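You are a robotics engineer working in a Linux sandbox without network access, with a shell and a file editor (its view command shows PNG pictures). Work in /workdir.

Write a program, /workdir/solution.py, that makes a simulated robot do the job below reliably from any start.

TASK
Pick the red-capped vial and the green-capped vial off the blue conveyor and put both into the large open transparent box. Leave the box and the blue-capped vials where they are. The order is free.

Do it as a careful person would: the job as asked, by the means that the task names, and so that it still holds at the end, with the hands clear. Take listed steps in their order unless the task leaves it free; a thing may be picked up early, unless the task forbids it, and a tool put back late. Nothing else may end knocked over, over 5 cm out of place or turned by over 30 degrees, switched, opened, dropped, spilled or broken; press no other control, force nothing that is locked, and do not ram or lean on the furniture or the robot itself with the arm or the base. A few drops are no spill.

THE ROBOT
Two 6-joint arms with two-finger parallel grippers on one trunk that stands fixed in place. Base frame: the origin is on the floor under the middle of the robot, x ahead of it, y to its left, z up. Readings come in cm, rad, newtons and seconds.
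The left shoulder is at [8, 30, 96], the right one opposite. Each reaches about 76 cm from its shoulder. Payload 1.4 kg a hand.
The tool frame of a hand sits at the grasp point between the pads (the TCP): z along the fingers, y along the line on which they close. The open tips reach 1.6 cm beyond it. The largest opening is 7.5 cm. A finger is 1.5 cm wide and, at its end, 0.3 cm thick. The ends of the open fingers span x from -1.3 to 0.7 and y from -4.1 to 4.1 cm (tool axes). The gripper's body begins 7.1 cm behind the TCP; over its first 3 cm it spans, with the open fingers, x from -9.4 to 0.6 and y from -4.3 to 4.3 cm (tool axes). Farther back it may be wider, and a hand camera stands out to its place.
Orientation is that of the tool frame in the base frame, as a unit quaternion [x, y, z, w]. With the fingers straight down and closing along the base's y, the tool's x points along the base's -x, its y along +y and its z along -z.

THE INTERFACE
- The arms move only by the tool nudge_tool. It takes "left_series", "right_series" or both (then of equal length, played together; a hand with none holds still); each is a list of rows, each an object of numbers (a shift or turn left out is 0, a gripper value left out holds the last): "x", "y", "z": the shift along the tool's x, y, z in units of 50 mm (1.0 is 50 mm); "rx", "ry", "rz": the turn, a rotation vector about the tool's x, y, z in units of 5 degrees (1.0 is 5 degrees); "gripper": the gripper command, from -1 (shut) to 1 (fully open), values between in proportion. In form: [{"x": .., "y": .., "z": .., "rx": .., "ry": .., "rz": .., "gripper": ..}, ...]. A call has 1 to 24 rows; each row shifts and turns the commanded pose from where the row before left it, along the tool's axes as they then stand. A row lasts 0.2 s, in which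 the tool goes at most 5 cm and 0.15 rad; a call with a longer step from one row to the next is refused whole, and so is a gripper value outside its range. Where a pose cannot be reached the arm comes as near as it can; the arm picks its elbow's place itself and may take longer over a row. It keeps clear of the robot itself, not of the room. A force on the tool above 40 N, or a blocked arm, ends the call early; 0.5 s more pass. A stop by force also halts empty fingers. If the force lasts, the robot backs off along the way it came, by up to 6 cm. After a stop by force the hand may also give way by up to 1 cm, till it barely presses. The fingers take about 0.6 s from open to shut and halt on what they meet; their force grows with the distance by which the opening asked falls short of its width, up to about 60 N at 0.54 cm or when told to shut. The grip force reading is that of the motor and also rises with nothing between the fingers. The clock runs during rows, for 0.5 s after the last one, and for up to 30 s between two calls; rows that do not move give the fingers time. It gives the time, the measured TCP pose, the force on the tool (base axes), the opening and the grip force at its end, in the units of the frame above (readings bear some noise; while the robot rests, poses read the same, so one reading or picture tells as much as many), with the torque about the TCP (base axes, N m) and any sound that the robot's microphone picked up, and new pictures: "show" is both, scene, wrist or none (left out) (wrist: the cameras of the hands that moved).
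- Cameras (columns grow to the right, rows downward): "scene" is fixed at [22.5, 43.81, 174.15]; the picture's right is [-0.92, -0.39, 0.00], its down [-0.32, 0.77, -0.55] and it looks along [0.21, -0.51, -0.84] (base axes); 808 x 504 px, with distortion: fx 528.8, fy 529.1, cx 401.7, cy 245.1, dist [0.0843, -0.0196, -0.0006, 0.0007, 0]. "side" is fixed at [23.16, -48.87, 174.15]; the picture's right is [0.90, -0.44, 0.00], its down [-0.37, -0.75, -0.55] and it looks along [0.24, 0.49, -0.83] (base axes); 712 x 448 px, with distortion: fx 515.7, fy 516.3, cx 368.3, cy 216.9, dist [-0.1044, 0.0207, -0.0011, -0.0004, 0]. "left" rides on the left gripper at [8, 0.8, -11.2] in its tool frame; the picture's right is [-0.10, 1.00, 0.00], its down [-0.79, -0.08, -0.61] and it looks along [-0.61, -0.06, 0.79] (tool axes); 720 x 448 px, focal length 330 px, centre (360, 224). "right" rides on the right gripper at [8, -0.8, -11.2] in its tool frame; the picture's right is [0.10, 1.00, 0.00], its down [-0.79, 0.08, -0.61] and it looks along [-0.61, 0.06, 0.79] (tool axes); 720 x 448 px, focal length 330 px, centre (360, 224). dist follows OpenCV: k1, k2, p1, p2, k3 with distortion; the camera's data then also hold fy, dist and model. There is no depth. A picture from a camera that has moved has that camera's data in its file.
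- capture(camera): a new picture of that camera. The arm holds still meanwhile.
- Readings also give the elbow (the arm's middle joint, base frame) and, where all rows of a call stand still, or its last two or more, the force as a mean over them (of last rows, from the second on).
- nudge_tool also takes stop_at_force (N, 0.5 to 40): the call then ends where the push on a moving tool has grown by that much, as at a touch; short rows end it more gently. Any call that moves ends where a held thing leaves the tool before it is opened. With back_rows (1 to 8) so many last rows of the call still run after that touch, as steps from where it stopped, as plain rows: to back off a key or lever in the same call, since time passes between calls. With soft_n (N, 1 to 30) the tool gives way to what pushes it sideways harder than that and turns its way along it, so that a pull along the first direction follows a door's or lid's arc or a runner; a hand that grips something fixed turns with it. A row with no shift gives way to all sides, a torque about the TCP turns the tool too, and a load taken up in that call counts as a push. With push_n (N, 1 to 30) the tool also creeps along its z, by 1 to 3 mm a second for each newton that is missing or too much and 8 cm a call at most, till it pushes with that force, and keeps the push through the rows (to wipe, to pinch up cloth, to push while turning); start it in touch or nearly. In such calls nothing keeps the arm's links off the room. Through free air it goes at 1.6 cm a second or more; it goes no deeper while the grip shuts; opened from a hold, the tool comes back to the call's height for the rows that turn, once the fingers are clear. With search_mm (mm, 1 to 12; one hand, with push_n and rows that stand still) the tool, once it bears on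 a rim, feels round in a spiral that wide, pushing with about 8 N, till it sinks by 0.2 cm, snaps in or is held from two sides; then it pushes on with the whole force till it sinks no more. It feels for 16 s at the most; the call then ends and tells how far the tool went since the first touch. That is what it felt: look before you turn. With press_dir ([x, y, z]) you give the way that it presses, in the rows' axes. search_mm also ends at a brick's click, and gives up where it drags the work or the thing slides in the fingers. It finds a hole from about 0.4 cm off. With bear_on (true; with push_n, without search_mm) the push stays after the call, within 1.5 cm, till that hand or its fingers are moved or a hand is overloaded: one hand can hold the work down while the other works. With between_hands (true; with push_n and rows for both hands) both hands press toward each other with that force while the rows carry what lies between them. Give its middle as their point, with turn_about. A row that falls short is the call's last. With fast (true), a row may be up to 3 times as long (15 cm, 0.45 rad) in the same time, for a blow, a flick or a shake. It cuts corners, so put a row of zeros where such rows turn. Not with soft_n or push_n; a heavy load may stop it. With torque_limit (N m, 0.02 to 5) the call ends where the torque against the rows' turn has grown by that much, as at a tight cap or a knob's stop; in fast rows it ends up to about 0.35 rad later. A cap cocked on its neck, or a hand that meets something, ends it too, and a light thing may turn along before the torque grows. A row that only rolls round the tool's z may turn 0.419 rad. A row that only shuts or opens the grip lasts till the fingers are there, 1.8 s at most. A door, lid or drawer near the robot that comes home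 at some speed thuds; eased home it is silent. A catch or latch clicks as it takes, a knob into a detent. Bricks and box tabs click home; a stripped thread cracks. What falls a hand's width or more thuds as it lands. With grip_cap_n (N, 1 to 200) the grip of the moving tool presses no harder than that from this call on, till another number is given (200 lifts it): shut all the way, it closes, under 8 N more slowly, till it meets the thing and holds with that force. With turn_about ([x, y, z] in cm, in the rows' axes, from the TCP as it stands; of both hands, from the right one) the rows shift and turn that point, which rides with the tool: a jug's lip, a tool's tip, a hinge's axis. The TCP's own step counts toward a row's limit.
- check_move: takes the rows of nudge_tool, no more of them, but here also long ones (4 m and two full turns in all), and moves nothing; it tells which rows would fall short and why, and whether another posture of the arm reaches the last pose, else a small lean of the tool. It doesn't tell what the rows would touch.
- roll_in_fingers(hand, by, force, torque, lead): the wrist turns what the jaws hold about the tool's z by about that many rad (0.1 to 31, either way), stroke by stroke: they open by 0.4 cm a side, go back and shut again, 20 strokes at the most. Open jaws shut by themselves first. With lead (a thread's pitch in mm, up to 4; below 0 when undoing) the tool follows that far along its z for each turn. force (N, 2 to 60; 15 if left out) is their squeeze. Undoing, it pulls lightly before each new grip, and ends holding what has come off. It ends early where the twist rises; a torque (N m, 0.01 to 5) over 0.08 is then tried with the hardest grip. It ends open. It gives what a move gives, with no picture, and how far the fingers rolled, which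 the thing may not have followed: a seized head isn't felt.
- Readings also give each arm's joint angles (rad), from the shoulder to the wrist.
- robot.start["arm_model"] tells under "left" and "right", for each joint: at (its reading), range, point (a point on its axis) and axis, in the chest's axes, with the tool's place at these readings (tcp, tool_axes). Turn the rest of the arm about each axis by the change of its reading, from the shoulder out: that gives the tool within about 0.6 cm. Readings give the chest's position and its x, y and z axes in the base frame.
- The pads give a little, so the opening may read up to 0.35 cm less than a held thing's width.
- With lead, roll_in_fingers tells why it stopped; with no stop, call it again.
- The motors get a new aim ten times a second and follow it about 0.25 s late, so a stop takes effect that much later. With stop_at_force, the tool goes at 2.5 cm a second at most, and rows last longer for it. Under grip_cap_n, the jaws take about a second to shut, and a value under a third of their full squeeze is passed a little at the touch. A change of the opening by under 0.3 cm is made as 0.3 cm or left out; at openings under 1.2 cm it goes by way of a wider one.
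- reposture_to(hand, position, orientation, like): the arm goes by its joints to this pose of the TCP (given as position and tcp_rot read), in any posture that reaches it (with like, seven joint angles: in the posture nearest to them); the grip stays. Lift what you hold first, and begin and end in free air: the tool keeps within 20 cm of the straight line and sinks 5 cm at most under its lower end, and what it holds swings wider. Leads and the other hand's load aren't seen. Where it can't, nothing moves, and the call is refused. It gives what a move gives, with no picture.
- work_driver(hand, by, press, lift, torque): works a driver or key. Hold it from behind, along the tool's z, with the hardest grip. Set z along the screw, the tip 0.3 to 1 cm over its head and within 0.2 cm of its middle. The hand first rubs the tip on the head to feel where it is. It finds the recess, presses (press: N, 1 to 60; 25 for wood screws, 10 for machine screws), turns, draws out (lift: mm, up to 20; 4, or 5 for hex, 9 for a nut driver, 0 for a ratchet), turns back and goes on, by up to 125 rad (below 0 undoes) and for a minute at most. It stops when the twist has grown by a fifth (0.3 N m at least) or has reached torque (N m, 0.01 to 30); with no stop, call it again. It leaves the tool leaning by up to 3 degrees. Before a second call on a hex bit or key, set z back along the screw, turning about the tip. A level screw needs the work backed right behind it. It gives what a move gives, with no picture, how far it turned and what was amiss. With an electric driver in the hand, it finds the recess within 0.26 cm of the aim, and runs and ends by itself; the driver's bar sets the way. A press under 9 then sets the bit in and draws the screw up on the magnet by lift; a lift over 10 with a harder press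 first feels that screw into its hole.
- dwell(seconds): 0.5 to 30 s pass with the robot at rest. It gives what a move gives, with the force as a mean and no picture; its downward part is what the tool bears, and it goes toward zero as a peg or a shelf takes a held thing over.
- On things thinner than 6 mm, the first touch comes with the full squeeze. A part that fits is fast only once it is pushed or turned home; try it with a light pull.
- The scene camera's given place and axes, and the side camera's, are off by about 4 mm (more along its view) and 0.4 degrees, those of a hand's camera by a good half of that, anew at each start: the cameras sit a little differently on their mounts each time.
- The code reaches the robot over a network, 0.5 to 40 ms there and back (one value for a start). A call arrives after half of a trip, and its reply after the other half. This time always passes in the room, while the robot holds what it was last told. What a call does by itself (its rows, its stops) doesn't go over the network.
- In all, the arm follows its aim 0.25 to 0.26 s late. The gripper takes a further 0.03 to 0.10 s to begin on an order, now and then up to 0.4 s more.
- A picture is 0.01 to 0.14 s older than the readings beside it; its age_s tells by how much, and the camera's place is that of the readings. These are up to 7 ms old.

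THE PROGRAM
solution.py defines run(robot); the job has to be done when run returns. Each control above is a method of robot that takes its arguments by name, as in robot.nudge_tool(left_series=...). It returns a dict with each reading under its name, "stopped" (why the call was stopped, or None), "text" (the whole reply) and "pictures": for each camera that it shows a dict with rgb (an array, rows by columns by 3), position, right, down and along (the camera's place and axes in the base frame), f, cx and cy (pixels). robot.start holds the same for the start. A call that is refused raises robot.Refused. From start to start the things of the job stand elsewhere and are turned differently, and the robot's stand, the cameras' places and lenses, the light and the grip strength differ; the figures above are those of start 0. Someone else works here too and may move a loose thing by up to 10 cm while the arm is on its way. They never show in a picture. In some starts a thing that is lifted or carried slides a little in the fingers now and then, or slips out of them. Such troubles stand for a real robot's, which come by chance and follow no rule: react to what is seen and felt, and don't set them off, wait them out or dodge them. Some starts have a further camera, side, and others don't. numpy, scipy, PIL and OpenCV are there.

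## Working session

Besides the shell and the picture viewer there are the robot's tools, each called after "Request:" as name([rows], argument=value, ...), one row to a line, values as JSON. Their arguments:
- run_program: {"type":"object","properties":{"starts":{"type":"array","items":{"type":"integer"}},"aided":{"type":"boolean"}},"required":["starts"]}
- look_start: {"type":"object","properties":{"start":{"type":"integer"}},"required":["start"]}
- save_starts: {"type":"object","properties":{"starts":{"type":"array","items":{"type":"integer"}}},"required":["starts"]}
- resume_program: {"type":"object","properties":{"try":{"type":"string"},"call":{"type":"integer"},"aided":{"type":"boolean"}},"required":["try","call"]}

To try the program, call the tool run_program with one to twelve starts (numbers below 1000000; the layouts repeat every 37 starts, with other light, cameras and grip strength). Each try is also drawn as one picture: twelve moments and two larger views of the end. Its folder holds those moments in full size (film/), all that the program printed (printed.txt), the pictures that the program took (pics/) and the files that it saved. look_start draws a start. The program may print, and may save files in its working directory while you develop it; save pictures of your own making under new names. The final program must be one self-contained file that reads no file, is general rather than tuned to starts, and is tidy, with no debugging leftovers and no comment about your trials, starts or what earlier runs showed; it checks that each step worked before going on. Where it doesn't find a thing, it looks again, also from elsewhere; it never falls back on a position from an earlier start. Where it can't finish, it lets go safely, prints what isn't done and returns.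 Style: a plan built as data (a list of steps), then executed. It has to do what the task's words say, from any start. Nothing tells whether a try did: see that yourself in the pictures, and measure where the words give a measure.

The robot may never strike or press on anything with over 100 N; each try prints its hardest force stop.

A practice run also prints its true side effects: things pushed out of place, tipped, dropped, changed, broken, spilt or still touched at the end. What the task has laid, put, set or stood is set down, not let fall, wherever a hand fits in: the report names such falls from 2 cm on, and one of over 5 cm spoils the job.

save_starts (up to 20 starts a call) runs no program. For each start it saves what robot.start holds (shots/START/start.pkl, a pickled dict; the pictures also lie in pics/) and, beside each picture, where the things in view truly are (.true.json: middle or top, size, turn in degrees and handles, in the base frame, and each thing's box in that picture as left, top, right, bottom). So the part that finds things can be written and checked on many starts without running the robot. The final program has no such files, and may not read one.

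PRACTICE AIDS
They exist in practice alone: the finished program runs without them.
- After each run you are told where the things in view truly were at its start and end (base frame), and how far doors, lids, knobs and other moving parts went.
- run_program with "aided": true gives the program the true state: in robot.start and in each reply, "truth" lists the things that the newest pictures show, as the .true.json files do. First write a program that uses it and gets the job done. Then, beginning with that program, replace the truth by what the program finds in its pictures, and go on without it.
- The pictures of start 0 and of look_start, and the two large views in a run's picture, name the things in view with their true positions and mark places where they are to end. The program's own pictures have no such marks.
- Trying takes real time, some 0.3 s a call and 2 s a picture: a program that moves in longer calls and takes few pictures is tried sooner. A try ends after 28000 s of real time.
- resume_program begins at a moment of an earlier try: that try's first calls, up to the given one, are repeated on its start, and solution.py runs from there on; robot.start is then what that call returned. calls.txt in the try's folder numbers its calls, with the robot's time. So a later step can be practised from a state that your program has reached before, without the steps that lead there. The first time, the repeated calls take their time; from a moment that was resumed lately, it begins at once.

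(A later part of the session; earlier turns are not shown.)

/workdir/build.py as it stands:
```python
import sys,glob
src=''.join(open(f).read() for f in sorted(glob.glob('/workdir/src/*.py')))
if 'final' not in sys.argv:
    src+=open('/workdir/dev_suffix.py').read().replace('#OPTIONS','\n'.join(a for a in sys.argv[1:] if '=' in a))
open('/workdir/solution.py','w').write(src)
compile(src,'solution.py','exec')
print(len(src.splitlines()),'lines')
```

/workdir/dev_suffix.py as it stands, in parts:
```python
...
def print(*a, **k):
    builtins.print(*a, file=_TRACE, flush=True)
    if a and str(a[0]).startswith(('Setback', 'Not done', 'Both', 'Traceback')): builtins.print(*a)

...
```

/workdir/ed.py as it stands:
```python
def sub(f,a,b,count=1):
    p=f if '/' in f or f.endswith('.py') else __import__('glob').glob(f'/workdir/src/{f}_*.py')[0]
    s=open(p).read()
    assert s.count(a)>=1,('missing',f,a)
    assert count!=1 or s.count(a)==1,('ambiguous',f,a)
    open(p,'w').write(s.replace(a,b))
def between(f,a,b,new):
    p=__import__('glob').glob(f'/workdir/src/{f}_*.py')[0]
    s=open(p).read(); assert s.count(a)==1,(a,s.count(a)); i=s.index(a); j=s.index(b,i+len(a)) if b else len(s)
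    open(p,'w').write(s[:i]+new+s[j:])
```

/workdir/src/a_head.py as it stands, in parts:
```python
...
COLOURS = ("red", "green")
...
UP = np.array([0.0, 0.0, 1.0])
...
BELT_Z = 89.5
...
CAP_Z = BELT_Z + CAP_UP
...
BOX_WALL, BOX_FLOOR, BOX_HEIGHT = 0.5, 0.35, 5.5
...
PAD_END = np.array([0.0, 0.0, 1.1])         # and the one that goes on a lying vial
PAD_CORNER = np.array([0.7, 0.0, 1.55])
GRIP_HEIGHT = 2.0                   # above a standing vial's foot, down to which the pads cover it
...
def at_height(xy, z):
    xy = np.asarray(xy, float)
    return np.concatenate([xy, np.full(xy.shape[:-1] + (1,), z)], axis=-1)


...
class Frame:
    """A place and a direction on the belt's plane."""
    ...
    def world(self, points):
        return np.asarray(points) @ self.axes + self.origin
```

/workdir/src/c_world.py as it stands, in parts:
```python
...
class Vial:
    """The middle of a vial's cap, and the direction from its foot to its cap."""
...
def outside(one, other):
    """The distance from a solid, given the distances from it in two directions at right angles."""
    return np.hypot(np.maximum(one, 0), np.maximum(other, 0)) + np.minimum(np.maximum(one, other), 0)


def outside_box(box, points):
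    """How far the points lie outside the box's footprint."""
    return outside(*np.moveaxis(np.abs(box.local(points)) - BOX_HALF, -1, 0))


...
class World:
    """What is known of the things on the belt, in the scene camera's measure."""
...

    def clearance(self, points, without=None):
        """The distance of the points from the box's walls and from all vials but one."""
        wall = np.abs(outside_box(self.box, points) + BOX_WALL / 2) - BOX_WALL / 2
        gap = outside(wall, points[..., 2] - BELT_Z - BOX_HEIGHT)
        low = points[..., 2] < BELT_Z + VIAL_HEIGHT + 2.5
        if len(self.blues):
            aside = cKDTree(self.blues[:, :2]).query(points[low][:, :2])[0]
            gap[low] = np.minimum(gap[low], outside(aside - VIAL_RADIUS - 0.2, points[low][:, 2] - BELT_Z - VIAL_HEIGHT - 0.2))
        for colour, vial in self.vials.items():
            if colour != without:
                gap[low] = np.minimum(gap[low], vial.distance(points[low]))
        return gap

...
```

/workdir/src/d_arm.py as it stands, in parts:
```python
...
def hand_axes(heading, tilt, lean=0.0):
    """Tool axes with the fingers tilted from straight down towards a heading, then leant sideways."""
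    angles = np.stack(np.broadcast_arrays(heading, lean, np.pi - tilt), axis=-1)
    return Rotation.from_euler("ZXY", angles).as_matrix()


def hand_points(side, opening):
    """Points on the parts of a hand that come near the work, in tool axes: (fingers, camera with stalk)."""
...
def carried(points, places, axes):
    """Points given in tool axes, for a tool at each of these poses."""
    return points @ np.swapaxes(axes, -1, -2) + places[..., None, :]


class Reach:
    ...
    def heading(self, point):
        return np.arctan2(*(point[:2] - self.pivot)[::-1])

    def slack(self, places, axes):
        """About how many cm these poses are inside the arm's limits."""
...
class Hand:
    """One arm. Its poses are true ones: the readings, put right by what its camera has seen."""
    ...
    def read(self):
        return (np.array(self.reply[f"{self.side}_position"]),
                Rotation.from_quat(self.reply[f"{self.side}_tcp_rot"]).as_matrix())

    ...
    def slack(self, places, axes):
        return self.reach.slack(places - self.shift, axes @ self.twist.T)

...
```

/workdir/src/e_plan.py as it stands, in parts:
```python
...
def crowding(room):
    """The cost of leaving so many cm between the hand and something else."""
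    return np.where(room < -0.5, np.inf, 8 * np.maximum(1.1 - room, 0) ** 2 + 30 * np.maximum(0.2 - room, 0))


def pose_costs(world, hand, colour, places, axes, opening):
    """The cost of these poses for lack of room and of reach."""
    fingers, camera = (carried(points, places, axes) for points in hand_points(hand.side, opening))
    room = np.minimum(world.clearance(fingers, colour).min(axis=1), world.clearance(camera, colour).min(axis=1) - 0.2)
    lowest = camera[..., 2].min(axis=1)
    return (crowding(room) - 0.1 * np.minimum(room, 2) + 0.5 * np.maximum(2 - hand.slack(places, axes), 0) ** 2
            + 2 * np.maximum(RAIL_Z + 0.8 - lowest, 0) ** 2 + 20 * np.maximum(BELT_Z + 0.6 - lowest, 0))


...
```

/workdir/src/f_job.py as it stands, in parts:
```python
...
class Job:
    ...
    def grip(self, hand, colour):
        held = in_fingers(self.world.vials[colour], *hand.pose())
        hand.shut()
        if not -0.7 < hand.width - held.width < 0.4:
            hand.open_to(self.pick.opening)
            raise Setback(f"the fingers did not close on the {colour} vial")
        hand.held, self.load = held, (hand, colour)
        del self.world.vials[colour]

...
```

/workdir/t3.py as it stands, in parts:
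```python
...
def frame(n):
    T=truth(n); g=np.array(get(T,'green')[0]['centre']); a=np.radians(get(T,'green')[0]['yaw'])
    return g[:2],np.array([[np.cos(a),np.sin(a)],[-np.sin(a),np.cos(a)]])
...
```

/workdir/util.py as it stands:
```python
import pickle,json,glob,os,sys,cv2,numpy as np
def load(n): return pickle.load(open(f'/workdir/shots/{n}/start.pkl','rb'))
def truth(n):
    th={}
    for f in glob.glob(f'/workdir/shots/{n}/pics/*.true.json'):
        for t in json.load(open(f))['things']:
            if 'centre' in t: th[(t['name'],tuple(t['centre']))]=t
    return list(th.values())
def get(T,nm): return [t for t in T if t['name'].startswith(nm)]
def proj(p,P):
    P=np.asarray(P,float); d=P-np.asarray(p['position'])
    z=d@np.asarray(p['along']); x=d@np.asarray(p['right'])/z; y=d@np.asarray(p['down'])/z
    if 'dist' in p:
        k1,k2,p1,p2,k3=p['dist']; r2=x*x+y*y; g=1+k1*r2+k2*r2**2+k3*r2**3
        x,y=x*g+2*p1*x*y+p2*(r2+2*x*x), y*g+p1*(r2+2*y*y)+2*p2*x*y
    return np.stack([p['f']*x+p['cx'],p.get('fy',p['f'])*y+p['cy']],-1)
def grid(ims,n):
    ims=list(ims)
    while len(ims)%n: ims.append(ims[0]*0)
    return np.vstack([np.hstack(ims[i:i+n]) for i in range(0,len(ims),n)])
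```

```bash
cd /workdir && python - <<'E'
from ed import *
sub('c','''    def clearance(self, points, without=None):
        """The distance of the points from the box's walls and from all vials but one."""
        wall = np.abs(outside_box(self.box, points) + BOX_WALL / 2) - BOX_WALL / 2
        gap = outside(wall, points[..., 2] - BELT_Z - BOX_HEIGHT)
''','''    def clearance(self, points, without, beside=None):
        """The distance of the points from all vials but one and from the box's walls.

        If they are to be on the same side of the wall as the places beside, it is negative on the other side.
        """
        offset = outside_box(self.box, points) + BOX_WALL / 2
        side = np.sign(offset if beside is None else outside_box(self.box, beside) + BOX_WALL / 2)
        gap = outside(side * offset - BOX_WALL / 2, points[..., 2] - BELT_Z - BOX_HEIGHT)
''')
sub('e','''    room = np.minimum(world.clearance(fingers, colour).min(axis=1), world.clearance(camera, colour).min(axis=1) - 0.2)
''','''    room = np.minimum(world.clearance(fingers, colour, carried(PAD_END[None], places, axes)).min(axis=1),
                      world.clearance(camera, colour).min(axis=1) - 0.2)
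''')
sub('e',"room < -0.5","room < -0.4")
E
cat > e11.py <<'E'
# the most room that can be had at the tight layouts
from util import *
exec(''.join(open(f'src/{f}.py').read() for f in ['a_head','b_view','c_world','d_arm','e_plan']))
from t3 import frame
np.set_printoptions(linewidth=200,suppress=True,precision=2)
BL=np.load('blues.npy'); BL=BL[BL[:,0]>5]
class Rb: pass
rng=np.random.default_rng(0)
for n in [1,15,21,36,5,16]:
    r=Rb(); r.start=load(n); T=truth(n); g,A=frame(n%37); w=World(); w.blues=at_height(BL@A+g,CAP_Z)
    b=get(T,'transp')[0]; w.box=Frame(*b['centre'][:2],np.radians(b['yaw']))
    for c in COLOURS: w.vials[c]=Vial(at_height(get(T,c)[0]['centre'][:2],CAP_Z),UP)
    h=Hand(r,'right'); v=w.vials['green']; print(n,'vial to box',outside_box(w.box,v.cap))
    N=200000
    for padz,minslack,maxlean,lift,op in [(0.45,0.8,10,0.25,2.5),(0.45,0.3,10,0.25,2.5),(0.9,0.8,10,0.25,2.5),(0.9,0.3,10,.25,2.5),(0.45,0.8,25,.25,2.5),(0.9,0.3,25,.25,3.0),(0.0,0.8,10,.25,2.5)]:
        sw=rng.uniform(-1.3,1.3,N); t=rng.uniform(0.6,1.3,N); l=np.radians(rng.uniform(-maxlean,maxlean,N))
        ax=hand_axes(h.reach.heading(v.cap)+sw,t,l); PM=np.array([-0.1,0,padz])
        ov=np.min((PAD_CORNER-PM)[::2]/np.abs(ax[:,2,::2]),axis=1)
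        pl=v.foot+np.outer(GRIP_HEIGHT+lift+ov,UP)-ax@PM
        s=h.slack(pl,ax); k=(s>minslack)&(s<minslack+1.0); pl,ax,sw,t,l,s=pl[k],ax[k],sw[k],t[k],l[k],s[k]
        f,c=(carried(p,pl,ax) for p in hand_points('right',op))
        rf=w.clearance(f,'green',carried(PAD_END[None],pl,ax)).min(1); rc=w.clearance(c,'green').min(1)-0.2; low=c[...,2].min(1)
        out=''
        for lim in (90.1,91.3):
            room=np.where(low>lim,np.minimum(rf,rc),-9); i=room.argmax()
            out+=' | sw %3.0f t %2.0f l %3.0f fing %.2f cam %.2f low %.1f'%(np.degrees(sw[i]),np.degrees(t[i]),np.degrees(l[i]),rf[i],rc[i],low[i])
        print('   ',padz,minslack,maxlean,out)
E
python e11.py
```

```text
1 vial to box 2.695385382108638
    0.45 0.8 10  | sw  34 t 60 l  -1 fing 0.34 cam 9.29 low 90.1 | sw  30 t 56 l  -4 fing 0.07 cam 8.93 low 91.3
    0.45 0.3 10  | sw  34 t 60 l   2 fing 0.47 cam 9.38 low 90.1 | sw  33 t 56 l  -4 fing 0.17 cam 9.08 low 91.3
    0.9 0.8 10  | sw  32 t 60 l   4 fing 0.59 cam 9.74 low 90.1 | sw  29 t 56 l  -2 fing 0.32 cam 9.42 low 91.4
    0.9 0.3 10  | sw  33 t 60 l   4 fing 0.69 cam 9.83 low 90.3 | sw  31 t 55 l  -2 fing 0.41 cam 9.49 low 91.7
    0.45 0.8 25  | sw  45 t 59 l -12 fing 0.35 cam 9.50 low 90.3 | sw -17 t 47 l  25 fing 0.19 cam 6.19 low 93.0
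    0.9 0.3 25  | sw  33 t 60 l   5 fing 0.52 cam 9.85 low 90.1 | sw  32 t 56 l  -2 fing 0.36 cam 9.54 low 91.5
    0.0 0.8 10  | sw  34 t 59 l  -3 fing 0.26 cam 8.77 low 90.1 | sw  29 t 54 l  -7 fing -0.01 cam 8.36 low 91.4
15 vial to box 3.536991314423524
    0.45 0.8 10  | sw  28 t 60 l  -4 fing 0.79 cam 8.81 low 90.2 | sw  24 t 56 l -10 fing 0.40 cam 8.30 low 91.3
    0.45 0.3 10  | sw  31 t 60 l  -3 fing 1.00 cam 9.06 low 90.1 | sw  28 t 56 l  -9 fing 0.62 cam 8.58 low 91.3
    0.9 0.8 10  | sw  30 t 60 l  -3 fing 1.12 cam 9.43 low 90.3 | sw  29 t 56 l -10 fing 0.74 cam 9.00 low 91.5
    0.9 0.3 10  | sw  32 t 61 l  -0 fing 1.33 cam 9.64 low 90.1 | sw  30 t 56 l  -7 fing 0.94 cam 9.19 low 91.3
    0.45 0.8 25  | sw  46 t 59 l -19 fing 0.84 cam 9.40 low 90.5 | sw  47 t 56 l -23 fing 0.64 cam 9.25 low 91.4
    0.9 0.3 25  | sw  49 t 61 l -17 fing 1.04 cam 10.18 low 90.2 | sw  49 t 56 l -21 fing 0.79 cam 9.91 low 91.4
    0.0 0.8 10  | sw  31 t 59 l  -9 fing 0.53 cam 8.39 low 90.1 | sw  10 t 55 l -10 fing -0.79 cam 7.03 low 91.3
21 vial to box 2.8895650384083833
    0.45 0.8 10  | sw  40 t 59 l  -7 fing 0.18 cam 8.61 low 90.2 | sw  36 t 55 l -10 fing -0.04 cam 8.33 low 91.5
    0.45 0.3 10  | sw  43 t 60 l  -7 fing 0.26 cam 8.77 low 90.1 | sw  37 t 56 l  -8 fing 0.04 cam 8.42 low 91.3
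    0.9 0.8 10  | sw  42 t 60 l  -7 fing 0.22 cam 9.18 low 90.1 | sw  37 t 56 l  -8 fing 0.05 cam 8.83 low 91.4
    0.9 0.3 10  | sw  46 t 61 l  -8 fing 0.33 cam 9.35 low 90.1 | sw  38 t 56 l  -7 fing 0.12 cam 8.91 low 91.3
    0.45 0.8 25  | sw -24 t 45 l  25 fing 0.28 cam 2.42 low 93.3 | sw -24 t 45 l  25 fing 0.28 cam 2.42 low 93.3
    0.9 0.3 25  | sw  54 t 61 l -17 fing 0.18 cam 9.55 low 90.2 | sw  10 t 53 l  24 fing 0.12 cam 8.40 low 91.7
    0.0 0.8 10  | sw  41 t 59 l -10 fing -0.01 cam 8.18 low 90.1 | sw  -5 t 51 l  10 fing -0.40 cam 5.43 low 92.0
36 vial to box 5.930003589374984
    0.45 0.8 10  | sw  35 t 60 l  -9 fing 2.63 cam 9.39 low 90.1 | sw  24 t 56 l -10 fing 1.44 cam 8.24 low 91.3
    0.45 0.3 10  | sw  35 t 59 l  -7 fing 2.87 cam 9.58 low 90.2 | sw  29 t 55 l -10 fing 1.94 cam 8.74 low 91.4
    0.9 0.8 10  | sw  33 t 61 l  -5 fing 3.02 cam 9.93 low 90.1 | sw  29 t 56 l -10 fing 2.30 cam 9.13 low 91.3
    0.9 0.3 10  | sw  35 t 61 l  -4 fing 3.18 cam 10.15 low 90.1 | sw  32 t 56 l  -9 fing 2.65 cam 9.49 low 91.3
    0.45 0.8 25  | sw  49 t 60 l -20 fing 2.73 cam 10.23 low 90.2 | sw  49 t 56 l -24 fing 2.30 cam 9.74 low 91.4
    0.9 0.3 25  | sw  49 t 61 l -17 fing 2.97 cam 10.87 low 90.2 | sw  53 t 56 l -23 fing 2.52 cam 10.67 low 91.4
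    0.0 0.8 10  | sw  31 t 59 l -10 fing 2.04 cam 8.61 low 90.2 | sw -23 t 63 l  -0 fing -0.52 cam 2.71 low 89.1
5 vial to box 2.7911705052283757
    0.45 0.8 10  | sw  41 t 46 l   9 fing 1.03 cam 9.52 low 93.8 | sw  41 t 46 l   9 fing 1.03 cam 9.52 low 93.8
    0.45 0.3 10  | sw  41 t 43 l   8 fing 1.04 cam 9.53 low 94.5 | sw  41 t 43 l   8 fing 1.04 cam 9.53 low 94.5
    0.9 0.8 10  | sw  42 t 46 l   9 fing 1.13 cam 9.84 low 93.8 | sw  42 t 46 l   9 fing 1.13 cam 9.84 low 93.8
    0.9 0.3 10  | sw  40 t 42 l   9 fing 1.14 cam 9.77 low 94.8 | sw  40 t 42 l   9 fing 1.14 cam 9.77 low 94.8
    0.45 0.8 25  | sw  42 t 46 l   9 fing 1.03 cam 9.54 low 93.7 | sw  42 t 46 l   9 fing 1.03 cam 9.54 low 93.7
    0.9 0.3 25  | sw  74 t 49 l -14 fing 0.90 cam 10.73 low 93.4 | sw  74 t 49 l -14 fing 0.90 cam 10.73 low 93.4
    0.0 0.8 10  | sw  42 t 46 l  10 fing 0.92 cam 9.14 low 93.5 | sw  42 t 46 l  10 fing 0.92 cam 9.14 low 93.5
16 vial to box 3.556841460193059
    0.45 0.8 10  | sw  38 t 59 l   7 fing 1.77 cam 9.65 low 90.2 | sw  41 t 56 l  -1 fing 1.72 cam 9.48 low 91.3
    0.45 0.3 10  | sw  38 t 58 l   8 fing 1.78 cam 9.67 low 90.4 | sw  41 t 55 l  -0 fing 1.73 cam 9.47 low 91.5
    0.9 0.8 10  | sw  37 t 58 l   7 fing 1.90 cam 9.97 low 90.5 | sw  39 t 56 l   3 fing 1.86 cam 9.90 low 91.4
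    0.9 0.3 10  | sw  37 t 56 l   7 fing 1.90 cam 10.00 low 91.2 | sw  38 t 55 l   4 fing 1.87 cam 9.94 low 91.6
    0.45 0.8 25  | sw  39 t 58 l   5 fing 1.76 cam 9.62 low 90.3 | sw  41 t 56 l  -1 fing 1.74 cam 9.48 low 91.3
    0.9 0.3 25  | sw  68 t 61 l -23 fing 1.69 cam 11.23 low 90.2 | sw  37 t 56 l   6 fing 1.62 cam 9.94 low 91.4
    0.0 0.8 10  | sw  41 t 58 l   1 fing 1.63 cam 9.17 low 90.4 | sw  41 t 55 l  -4 fing 1.39 cam 8.95 low 91.3
```

```bash
cd /workdir && python - <<'E'
from ed import *
sub('f',"if not -0.7 < hand.width - held.width < 0.4:","if not 0.6 < hand.width / held.width < 1.015:")
sub('f','did not close on the {colour} vial"','did not close on the {colour} vial alone"')
E
timeout 500 python e8.py 1 15 21 5 16 23 36 32; python build.py "FAULT='box'" NO_SIDE=True
```

```text
 1 | r sw  38 t 56 l-10 o2.3 c 12.4 > sw  13 t 56 l  0 o2.8 c -0.0 | r sw  -8 t 52 l  0 o3.8 c -0.2 > sw  22 t 52 l  0 o2.8 c -0.0 3s
15 | r sw  23 t 56 l-10 o2.3 c  9.5 > sw  10 t 56 l  0 o2.8 c -0.0 | l sw -53 t 52 l 10 o3.8 c  1.5 > sw -24 t 52 l  0 o2.8 c  4.0 3s
21 | r sw  38 t 56 l-10 o2.3 c 17.2 > sw  12 t 52 l  0 o2.8 c  0.2 | r sw   0 t 40 l  0 o3.8 c -0.2 > sw  10 t 40 l  0 o2.8 c -0.0 5s
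 5 | r sw  53 t 48 l  0 o2.9 c  1.7 > sw  10 t 48 l  0 o2.8 c -0.1 | r sw   0 t 28 l  0 o3.8 c -0.2 > sw   2 t 28 l  0 o2.8 c -0.2 8s
16 | r sw  38 t 56 l -0 o3.8 c  1.6 > sw  12 t 52 l  0 o2.8 c  0.2 | r sw   0 t 44 l  0 o3.8 c -0.2 > sw  21 t 44 l  0 o2.8 c -0.1 5s
23 | r sw  45 t 52 l  0 o2.9 c  1.0 > sw  14 t 52 l  0 o2.8 c -0.1 | l sw  -8 t 40 l  0 o3.8 c -0.2 > sw -13 t 40 l  0 o2.8 c -0.2 5s
36 | r sw -23 t 52 l 20 o3.8 c  2.4 > sw  10 t 52 l  0 o2.8 c -0.1 | r sw   0 t 52 l -0 o3.8 c -0.2 > sw  14 t 52 l  0 o2.8 c  0.0 5s
32 | r sw   0 t 52 l 10 o3.8 c  1.0 > sw  13 t 52 l -0 o2.8 c -0.1 | l sw -23 t 52 l  0 o3.8 c -0.0 > sw -12 t 56 l  0 o2.8 c  1.7 4s
1333 lines
```

Request:
run_program(starts=[3,7,8,17,19,28,33,35], aided=true)

```text
start 3: the program ran to its end; ended at 195 s after 134 calls; force stops 0; side effects: none; picture: runs/013_start3/film.png
truly, at the start (base frame, cm): red-capped vial middle [55.2, 15.8, 91.4], turned 110.0 degrees; transparent box top [59.6, -4.0, 89.8], turned 124.0 degrees; green-capped vial middle [68.6, -16.3, 91.2], turned 45.0 degrees; blue-capped vial middle [60.2, 15.3, 91.4], turned -10.0 degrees; blue-capped vial middle [64.3, 18.1, 91.4], turned -109.0 degrees; blue-capped vial middle [64.0, 13.5, 91.4], turned 130.0 degrees; blue-capped vial middle [67.1, 16.2, 91.4], turned -13.0 degrees; flip-off cap middle [68.6, -16.3, 93.1], turned 45.0 degrees; blue-capped vial middle [65.3, 10.2, 91.4], turned 64.0 degrees; transparent box middle [59.6, -4.0, 92.3], turned 124.0 degrees; blue-capped vial middle [69.8, 14.4, 91.4], turned 179.0 degrees; blue-capped vial middle [68.2, 8.0, 91.4], turned -64.0 degrees; blue-capped vial middle [71.2, 11.3, 91.4], turned -147.0 degrees; box of nitrile gloves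 middle [57.3, -64.3, 89.3], turned 45.0 degrees; blue-capped vial middle [67.3, 2.3, 91.4], turned -149.0 degrees; blue-capped vial middle [71.6, 5.6, 91.4], turned 78.0 degrees
truly, at the end (base frame, cm): red-capped vial middle [62.8, -5.1, 91.8], turned 82.0 degrees; transparent box top [59.6, -4.0, 89.8], turned 123.0 degrees; green-capped vial middle [59.9, -2.3, 91.6], turned 51.0 degrees; blue-capped vial middle [60.2, 15.3, 91.4], turned -10.0 degrees; blue-capped vial middle [64.3, 18.1, 91.4], turned -109.0 degrees; blue-capped vial middle [64.0, 13.5, 91.4], turned 130.0 degrees; blue-capped vial middle [67.1, 16.2, 91.4], turned -13.0 degrees; blue-capped vial middle [65.3, 10.2, 91.4], turned 64.0 degrees; transparent box middle [59.6, -4.0, 92.3], turned 123.0 degrees; flip-off cap middle [59.9, -2.3, 93.5], turned 51.0 degrees; blue-capped vial middle [69.8, 14.4, 91.4], turned 179.0 degrees; blue-capped vial middle [68.2, 8.0, 91.4], turned -64.0 degrees; blue-capped vial middle [71.2, 11.3, 91.4], turned -147.0 degrees; box of nitrile gloves middle [57.3, -64.3, 89.3], turned 45.0 degrees; blue-capped vial middle [67.3, 2.3, 91.4], turned -149.0 degrees; blue-capped vial middle [71.6, 5.6, 91.4], turned 78.0 degrees
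INJECTED vial [-1.28  4.58  0.  ]
INJECTED box [-0.9   3.21  0.  ]
Both vials are in the box.

start 7: the program ran to its end; ended at 187 s after 126 calls; force stops 0; side effects: none; picture: runs/013_start7/film.png
truly, at the start (base frame, cm): red-capped vial middle [59.6, 10.5, 91.4], turned 27.0 degrees; transparent box top [58.5, -4.4, 89.8], turned -46.0 degrees; green-capped vial middle [68.6, -16.3, 91.2], turned 45.0 degrees; blue-capped vial middle [60.2, 15.3, 91.4], turned -10.0 degrees; blue-capped vial middle [64.3, 18.1, 91.4], turned -109.0 degrees; blue-capped vial middle [64.0, 13.5, 91.4], turned 130.0 degrees; blue-capped vial middle [67.1, 16.2, 91.4], turned -13.0 degrees; transparent box middle [58.5, -4.4, 92.3], turned -46.0 degrees; flip-off cap middle [68.6, -16.3, 93.1], turned 45.0 degrees; blue-capped vial middle [65.3, 10.2, 91.4], turned 64.0 degrees; blue-capped vial middle [69.8, 14.4, 91.4], turned 179.0 degrees; blue-capped vial middle [68.2, 8.0, 91.4], turned -64.0 degrees; blue-capped vial middle [71.2, 11.3, 91.4], turned -147.0 degrees; box of nitrile gloves middle [57.3, -64.3, 89.3], turned 45.0 degrees; blue-capped vial middle [67.3, 2.3, 91.4], turned -149.0 degrees; blue-capped vial middle [71.6, 5.6, 91.4], turned 78.0 degrees
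truly, at the end (base frame, cm): red-capped vial middle [55.8, -2.7, 91.8], turned -6.0 degrees; transparent box top [58.5, -4.4, 89.8], turned -46.0 degrees; green-capped vial middle [59.0, -1.8, 91.6], turned 71.0 degrees; blue-capped vial middle [60.2, 15.3, 91.4], turned -10.0 degrees; blue-capped vial middle [64.3, 18.1, 91.4], turned -109.0 degrees; blue-capped vial middle [64.0, 13.5, 91.4], turned 130.0 degrees; blue-capped vial middle [67.1, 16.2, 91.4], turned -13.0 degrees; transparent box middle [58.5, -4.4, 92.3], turned -46.0 degrees; blue-capped vial middle [65.3, 10.2, 91.4], turned 64.0 degrees; flip-off cap middle [59.0, -1.8, 93.5], turned 71.0 degrees; blue-capped vial middle [69.8, 14.4, 91.4], turned 179.0 degrees; blue-capped vial middle [68.2, 8.0, 91.4], turned -64.0 degrees; blue-capped vial middle [71.2, 11.3, 91.4], turned -147.0 degrees; box of nitrile gloves middle [57.3, -64.3, 89.3], turned 45.0 degrees; blue-capped vial middle [67.3, 2.3, 91.4], turned -149.0 degrees; blue-capped vial middle [71.6, 5.6, 91.4], turned 78.0 degrees
INJECTED vial [-7.6   3.89 -0.  ]
Setback: the right hand has no way to do it.
INJECTED box [ 5.32 -2.72  0.  ]
Both vials are in the box.

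start 8: the program ran to its end; ended at 198 s after 137 calls; force stops 0; side effects: none; picture: runs/013_start8/film.png
truly, at the start (base frame, cm): red-capped vial middle [57.3, 12.7, 91.4], turned -40.0 degrees; transparent box top [59.8, -5.3, 89.8], turned 135.0 degrees; green-capped vial middle [68.6, -16.3, 91.2], turned 45.0 degrees; blue-capped vial middle [60.2, 15.3, 91.4], turned -10.0 degrees; blue-capped vial middle [64.3, 18.1, 91.4], turned -109.0 degrees; blue-capped vial middle [64.0, 13.5, 91.4], turned 130.0 degrees; blue-capped vial middle [67.1, 16.2, 91.4], turned -13.0 degrees; transparent box middle [59.8, -5.3, 92.3], turned 135.0 degrees; blue-capped vial middle [65.3, 10.2, 91.4], turned 64.0 degrees; flip-off cap middle [68.6, -16.3, 93.1], turned 45.0 degrees; blue-capped vial middle [69.8, 14.4, 91.4], turned 179.0 degrees; blue-capped vial middle [68.2, 8.0, 91.4], turned -64.0 degrees; blue-capped vial middle [71.2, 11.3, 91.4], turned -147.0 degrees; box of nitrile gloves middle [57.3, -64.3, 89.3], turned 45.0 degrees; blue-capped vial middle [67.3, 2.3, 91.4], turned -149.0 degrees; blue-capped vial middle [71.6, 5.6, 91.4], turned 78.0 degrees
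truly, at the end (base frame, cm): red-capped vial middle [59.9, -3.8, 91.8], turned -86.0 degrees; transparent box top [59.8, -5.3, 89.8], turned 135.0 degrees; green-capped vial middle [62.4, -4.7, 91.6], turned 46.0 degrees; blue-capped vial middle [60.2, 15.3, 91.4], turned -10.0 degrees; blue-capped vial middle [64.3, 18.1, 91.4], turned -109.0 degrees; blue-capped vial middle [64.0, 13.5, 91.4], turned 130.0 degrees; blue-capped vial middle [67.1, 16.2, 91.4], turned -13.0 degrees; blue-capped vial middle [65.3, 10.2, 91.4], turned 64.0 degrees; transparent box middle [59.8, -5.3, 92.3], turned 135.0 degrees; blue-capped vial middle [69.8, 14.4, 91.4], turned 179.0 degrees; flip-off cap middle [62.4, -4.7, 93.5], turned 46.0 degrees; blue-capped vial middle [68.2, 8.0, 91.4], turned -64.0 degrees; blue-capped vial middle [71.2, 11.3, 91.4], turned -147.0 degrees; blue-capped vial middle [67.3, 2.3, 91.4], turned -149.0 degrees; blue-capped vial middle [71.6, 5.6, 91.4], turned 78.0 degrees; blue-capped vial middle [73.9, 8.1, 91.4], turned -127.0 degrees
INJECTED vial [-5.27  6.23 -0.  ]
INJECTED box [ 3.69 -4.36  0.  ]
Both vials are in the box.

start 17: the program ran to its end; ended at 272 s after 160 calls; force stops 0; side effects: none; picture: runs/013_start17/film.png
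truly, at the start (base frame, cm): red-capped vial middle [49.8, 11.3, 91.4], turned -24.0 degrees; transparent box top [56.1, 0.3, 89.8], turned 133.0 degrees; green-capped vial middle [65.1, -12.7, 91.2], turned 45.0 degrees; blue-capped vial middle [56.7, 18.8, 91.4], turned -10.0 degrees; blue-capped vial middle [60.8, 21.7, 91.4], turned -109.0 degrees; blue-capped vial middle [60.5, 17.1, 91.4], turned 130.0 degrees; blue-capped vial middle [63.6, 19.8, 91.4], turned -13.0 degrees; blue-capped vial middle [61.8, 13.8, 91.4], turned 64.0 degrees; blue-capped vial middle [66.3, 17.9, 91.4], turned 179.0 degrees; flip-off cap middle [65.1, -12.7, 93.1], turned 45.0 degrees; blue-capped vial middle [64.7, 11.6, 91.4], turned -64.0 degrees; blue-capped vial middle [67.7, 14.8, 91.4], turned -147.0 degrees; box of nitrile gloves middle [53.7, -60.8, 89.3], turned 45.0 degrees; transparent box middle [56.1, 0.3, 92.3], turned 133.0 degrees; blue-capped vial middle [63.8, 5.9, 91.4], turned -149.0 degrees; blue-capped vial middle [68.1, 9.1, 91.4], turned 78.0 degrees
truly, at the end (base frame, cm): red-capped vial middle [54.8, 1.6, 91.8], turned -32.0 degrees; transparent box top [56.1, 0.3, 89.8], turned 133.0 degrees; green-capped vial middle [58.2, -0.2, 91.6], turned 72.0 degrees; blue-capped vial middle [56.7, 18.8, 91.4], turned -10.0 degrees; blue-capped vial middle [60.8, 21.7, 91.4], turned -109.0 degrees; blue-capped vial middle [60.5, 17.1, 91.4], turned 130.0 degrees; blue-capped vial middle [63.6, 19.8, 91.4], turned -13.0 degrees; blue-capped vial middle [61.8, 13.8, 91.4], turned 64.0 degrees; blue-capped vial middle [66.3, 17.9, 91.4], turned 179.0 degrees; blue-capped vial middle [64.7, 11.6, 91.4], turned -64.0 degrees; blue-capped vial middle [67.7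, 14.8, 91.4], turned -147.0 degrees; transparent box middle [56.1, 0.3, 92.3], turned 133.0 degrees; flip-off cap middle [58.2, -0.2, 93.5], turned 72.0 degrees; blue-capped vial middle [63.8, 5.9, 91.4], turned -149.0 degrees; blue-capped vial middle [68.1, 9.1, 91.4], turned 78.0 degrees; blue-capped vial middle [70.4, 11.7, 91.4], turned -127.0 degrees
INJECTED vial [-1.26 -4.01 -0.  ]
INJECTED box [0.88 2.81 0.  ]
Both vials are in the box.

start 19: the program ran to its end; ended at 171 s after 124 calls; force stops 0; side effects: none; picture: runs/013_start19/film.png
truly, at the start (base frame, cm): red-capped vial middle [45.9, 5.9, 91.4], turned -129.0 degrees; transparent box top [61.9, -5.7, 89.8], turned 140.0 degrees; green-capped vial middle [68.6, -16.3, 91.2], turned 45.0 degrees; blue-capped vial middle [60.2, 15.3, 91.4], turned -10.0 degrees; blue-capped vial middle [64.3, 18.1, 91.4], turned -109.0 degrees; blue-capped vial middle [64.0, 13.5, 91.4], turned 130.0 degrees; blue-capped vial middle [67.1, 16.2, 91.4], turned -13.0 degrees; blue-capped vial middle [65.3, 10.2, 91.4], turned 64.0 degrees; flip-off cap middle [68.6, -16.3, 93.1], turned 45.0 degrees; transparent box middle [61.9, -5.7, 92.3], turned 140.0 degrees; blue-capped vial middle [69.8, 14.4, 91.4], turned 179.0 degrees; blue-capped vial middle [68.2, 8.0, 91.4], turned -64.0 degrees; blue-capped vial middle [71.2, 11.3, 91.4], turned -147.0 degrees; box of nitrile gloves middle [57.3, -64.3, 89.3], turned 45.0 degrees; blue-capped vial middle [67.3, 2.3, 91.4], turned -149.0 degrees; blue-capped vial middle [71.6, 5.6, 91.4], turned 78.0 degrees
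truly, at the end (base frame, cm): red-capped vial middle [59.9, -4.2, 91.8], turned -160.0 degrees; transparent box top [61.9, -5.7, 89.8], turned 140.0 degrees; green-capped vial middle [63.5, -4.8, 91.6], turned 38.0 degrees; blue-capped vial middle [60.2, 15.3, 91.4], turned -10.0 degrees; blue-capped vial middle [64.3, 18.1, 91.4], turned -109.0 degrees; blue-capped vial middle [64.0, 13.5, 91.4], turned 130.0 degrees; blue-capped vial middle [67.1, 16.2, 91.4], turned -13.0 degrees; blue-capped vial middle [65.3, 10.2, 91.4], turned 64.0 degrees; blue-capped vial middle [69.8, 14.4, 91.4], turned 179.0 degrees; transparent box middle [61.9, -5.7, 92.3], turned 140.0 degrees; flip-off cap middle [63.5, -4.8, 93.5], turned 38.0 degrees; blue-capped vial middle [68.2, 8.0, 91.4], turned -64.0 degrees; blue-capped vial middle [71.2, 11.3, 91.4], turned -147.0 degrees; blue-capped vial middle [67.3, 2.3, 91.4], turned -149.0 degrees; blue-capped vial middle [71.6, 5.6, 91.4], turned 78.0 degrees; blue-capped vial middle [73.9, 8.1, 91.4], turned -127.0 degrees
INJECTED vial [-6.02 -0.2   0.  ]
INJECTED box [-4.21 -0.14  0.  ]
Both vials are in the box.

start 28: the program ran to its end; ended at 251 s after 149 calls; force stops 0; side effects: none; picture: runs/013_start28/film.png
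truly, at the start (base frame, cm): red-capped vial middle [57.3, 11.3, 91.4], turned -81.0 degrees; transparent box top [60.8, -6.4, 89.8], turned -38.0 degrees; green-capped vial middle [68.6, -16.3, 91.2], turned 45.0 degrees; blue-capped vial middle [60.2, 15.3, 91.4], turned -10.0 degrees; blue-capped vial middle [64.3, 18.1, 91.4], turned -109.0 degrees; blue-capped vial middle [64.0, 13.5, 91.4], turned 130.0 degrees; blue-capped vial middle [67.1, 16.2, 91.4], turned -13.0 degrees; transparent box middle [60.8, -6.4, 92.3], turned -38.0 degrees; flip-off cap middle [68.6, -16.3, 93.1], turned 45.0 degrees; blue-capped vial middle [65.3, 10.2, 91.4], turned 64.0 degrees; blue-capped vial middle [69.8, 14.4, 91.4], turned 179.0 degrees; blue-capped vial middle [68.2, 8.0, 91.4], turned -64.0 degrees; blue-capped vial middle [71.2, 11.3, 91.4], turned -147.0 degrees; box of nitrile gloves middle [57.3, -64.3, 89.3], turned 45.0 degrees; blue-capped vial middle [67.3, 2.3, 91.4], turned -149.0 degrees; blue-capped vial middle [71.6, 5.6, 91.4], turned 78.0 degrees
truly, at the end (base frame, cm): red-capped vial middle [60.4, -5.9, 91.8], turned -94.0 degrees; transparent box top [60.8, -6.4, 89.8], turned -38.0 degrees; green-capped vial middle [64.4, -6.1, 91.6], turned 38.0 degrees; blue-capped vial middle [60.2, 15.3, 91.4], turned -10.0 degrees; blue-capped vial middle [64.3, 18.1, 91.4], turned -109.0 degrees; blue-capped vial middle [64.0, 13.5, 91.4], turned 130.0 degrees; blue-capped vial middle [67.1, 16.2, 91.4], turned -13.0 degrees; transparent box middle [60.8, -6.4, 92.3], turned -38.0 degrees; blue-capped vial middle [65.3, 10.2, 91.4], turned 64.0 degrees; blue-capped vial middle [69.8, 14.4, 91.4], turned 179.0 degrees; flip-off cap middle [64.4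, -6.1, 93.5], turned 38.0 degrees; blue-capped vial middle [68.2, 8.0, 91.4], turned -64.0 degrees; blue-capped vial middle [71.2, 11.3, 91.4], turned -147.0 degrees; box of nitrile gloves middle [57.3, -64.3, 89.3], turned 45.0 degrees; blue-capped vial middle [67.3, 2.3, 91.4], turned -149.0 degrees; blue-capped vial middle [71.6, 5.6, 91.4], turned 78.0 degrees
INJECTED vial [-5.71 -3.02  0.  ]
INJECTED box [-3.99 -2.11  0.  ]
Setback: a vial is still outside the box.
Both vials are in the box.

start 33: the program ran to its end; ended at 175 s after 125 calls; force stops 0; side effects: none; picture: runs/013_start33/film.png
truly, at the start (base frame, cm): red-capped vial middle [45.7, 3.1, 91.4], turned 4.0 degrees; transparent box top [59.0, -2.1, 89.8], turned 139.0 degrees; green-capped vial middle [65.1, -12.7, 91.2], turned 45.0 degrees; blue-capped vial middle [56.7, 18.8, 91.4], turned -10.0 degrees; blue-capped vial middle [60.8, 21.7, 91.4], turned -109.0 degrees; blue-capped vial middle [60.5, 17.1, 91.4], turned 130.0 degrees; blue-capped vial middle [63.6, 19.8, 91.4], turned -13.0 degrees; blue-capped vial middle [61.8, 13.8, 91.4], turned 64.0 degrees; blue-capped vial middle [66.3, 17.9, 91.4], turned 179.0 degrees; flip-off cap middle [65.1, -12.7, 93.1], turned 45.0 degrees; blue-capped vial middle [64.7, 11.6, 91.4], turned -64.0 degrees; blue-capped vial middle [67.7, 14.8, 91.4], turned -147.0 degrees; box of nitrile gloves middle [53.7, -60.8, 89.3], turned 45.0 degrees; transparent box middle [59.0, -2.1, 92.3], turned 139.0 degrees; blue-capped vial middle [63.8, 5.9, 91.4], turned -149.0 degrees; blue-capped vial middle [68.1, 9.1, 91.4], turned 78.0 degrees
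truly, at the end (base frame, cm): red-capped vial middle [57.0, -0.5, 91.8], turned 4.0 degrees; transparent box top [59.0, -2.1, 89.8], turned 139.0 degrees; green-capped vial middle [61.7, -1.1, 91.6], turned 29.0 degrees; blue-capped vial middle [56.7, 18.8, 91.4], turned -10.0 degrees; blue-capped vial middle [60.8, 21.7, 91.4], turned -109.0 degrees; blue-capped vial middle [60.5, 17.1, 91.4], turned 130.0 degrees; blue-capped vial middle [63.6, 19.8, 91.4], turned -13.0 degrees; blue-capped vial middle [61.8, 13.8, 91.4], turned 64.0 degrees; blue-capped vial middle [66.3, 17.9, 91.4], turned 179.0 degrees; blue-capped vial middle [64.7, 11.6, 91.4], turned -64.0 degrees; blue-capped vial middle [67.7, 14.8, 91.4], turned -147.0 degrees; blue-capped vial middle [63.8, 5.9, 91.4], turned -149.0 degrees; transparent box middle [59.0, -2.1, 92.3], turned 139.0 degrees; box of nitrile gloves middle [53.7, -60.8, 89.3], turned 45.0 degrees; blue-capped vial middle [68.1, 9.1, 91.4], turned 78.0 degrees; blue-capped vial middle [70.4, 11.7, 91.4], turned -127.0 degrees
INJECTED vial [-1.92 -6.97  0.  ]
INJECTED box [-1.35 -4.88  0.  ]
Both vials are in the box.

start 35: the program ran to its end; ended at 191 s after 138 calls; force stops 0; side effects: none; picture: runs/013_start35/film.png
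truly, at the start (base frame, cm): red-capped vial middle [50.9, 11.5, 91.4], turned 147.0 degrees; transparent box top [60.5, 2.8, 89.8], turned -34.0 degrees; green-capped vial middle [68.6, -9.2, 91.2], turned 45.0 degrees; blue-capped vial middle [60.2, 22.3, 91.4], turned -10.0 degrees; blue-capped vial middle [64.3, 25.2, 91.4], turned -109.0 degrees; blue-capped vial middle [64.0, 20.6, 91.4], turned 130.0 degrees; blue-capped vial middle [67.1, 23.3, 91.4], turned -13.0 degrees; blue-capped vial middle [65.3, 17.3, 91.4], turned 64.0 degrees; blue-capped vial middle [69.8, 21.5, 91.4], turned 179.0 degrees; box of nitrile gloves middle [57.3, -57.3, 89.3], turned 45.0 degrees; blue-capped vial middle [68.2, 15.1, 91.4], turned -64.0 degrees; blue-capped vial middle [71.2, 18.4, 91.4], turned -147.0 degrees; transparent box middle [60.5, 2.8, 92.3], turned -34.0 degrees; blue-capped vial middle [67.3, 9.4, 91.4], turned -149.0 degrees; flip-off cap middle [68.6, -9.2, 93.1], turned 45.0 degrees; blue-capped vial middle [71.6, 12.6, 91.4], turned 78.0 degrees
truly, at the end (base frame, cm): red-capped vial middle [57.1, 3.7, 91.8], turned 143.0 degrees; transparent box top [60.5, 2.8, 89.8], turned -34.0 degrees; green-capped vial middle [60.6, 5.4, 91.6], turned 62.0 degrees; blue-capped vial middle [60.2, 22.3, 91.4], turned -10.0 degrees; blue-capped vial middle [64.3, 25.2, 91.4], turned -109.0 degrees; blue-capped vial middle [64.0, 20.6, 91.4], turned 130.0 degrees; blue-capped vial middle [67.1, 23.3, 91.4], turned -13.0 degrees; blue-capped vial middle [65.3, 17.3, 91.4], turned 64.0 degrees; blue-capped vial middle [69.8, 21.5, 91.4], turned 179.0 degrees; flip-off cap middle [60.6, 5.4, 93.5], turned 62.0 degrees; blue-capped vial middle [68.2, 15.1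, 91.4], turned -64.0 degrees; box of nitrile gloves middle [57.3, -57.3, 89.3], turned 45.0 degrees; blue-capped vial middle [71.2, 18.4, 91.4], turned -147.0 degrees; transparent box middle [60.5, 2.8, 92.3], turned -34.0 degrees; blue-capped vial middle [67.3, 9.4, 91.4], turned -149.0 degrees; blue-capped vial middle [71.6, 12.6, 91.4], turned 78.0 degrees
INJECTED vial [-5.39  6.14 -0.  ]
INJECTED box [ 3.77 -4.3   0.  ]
Both vials are in the box.
```

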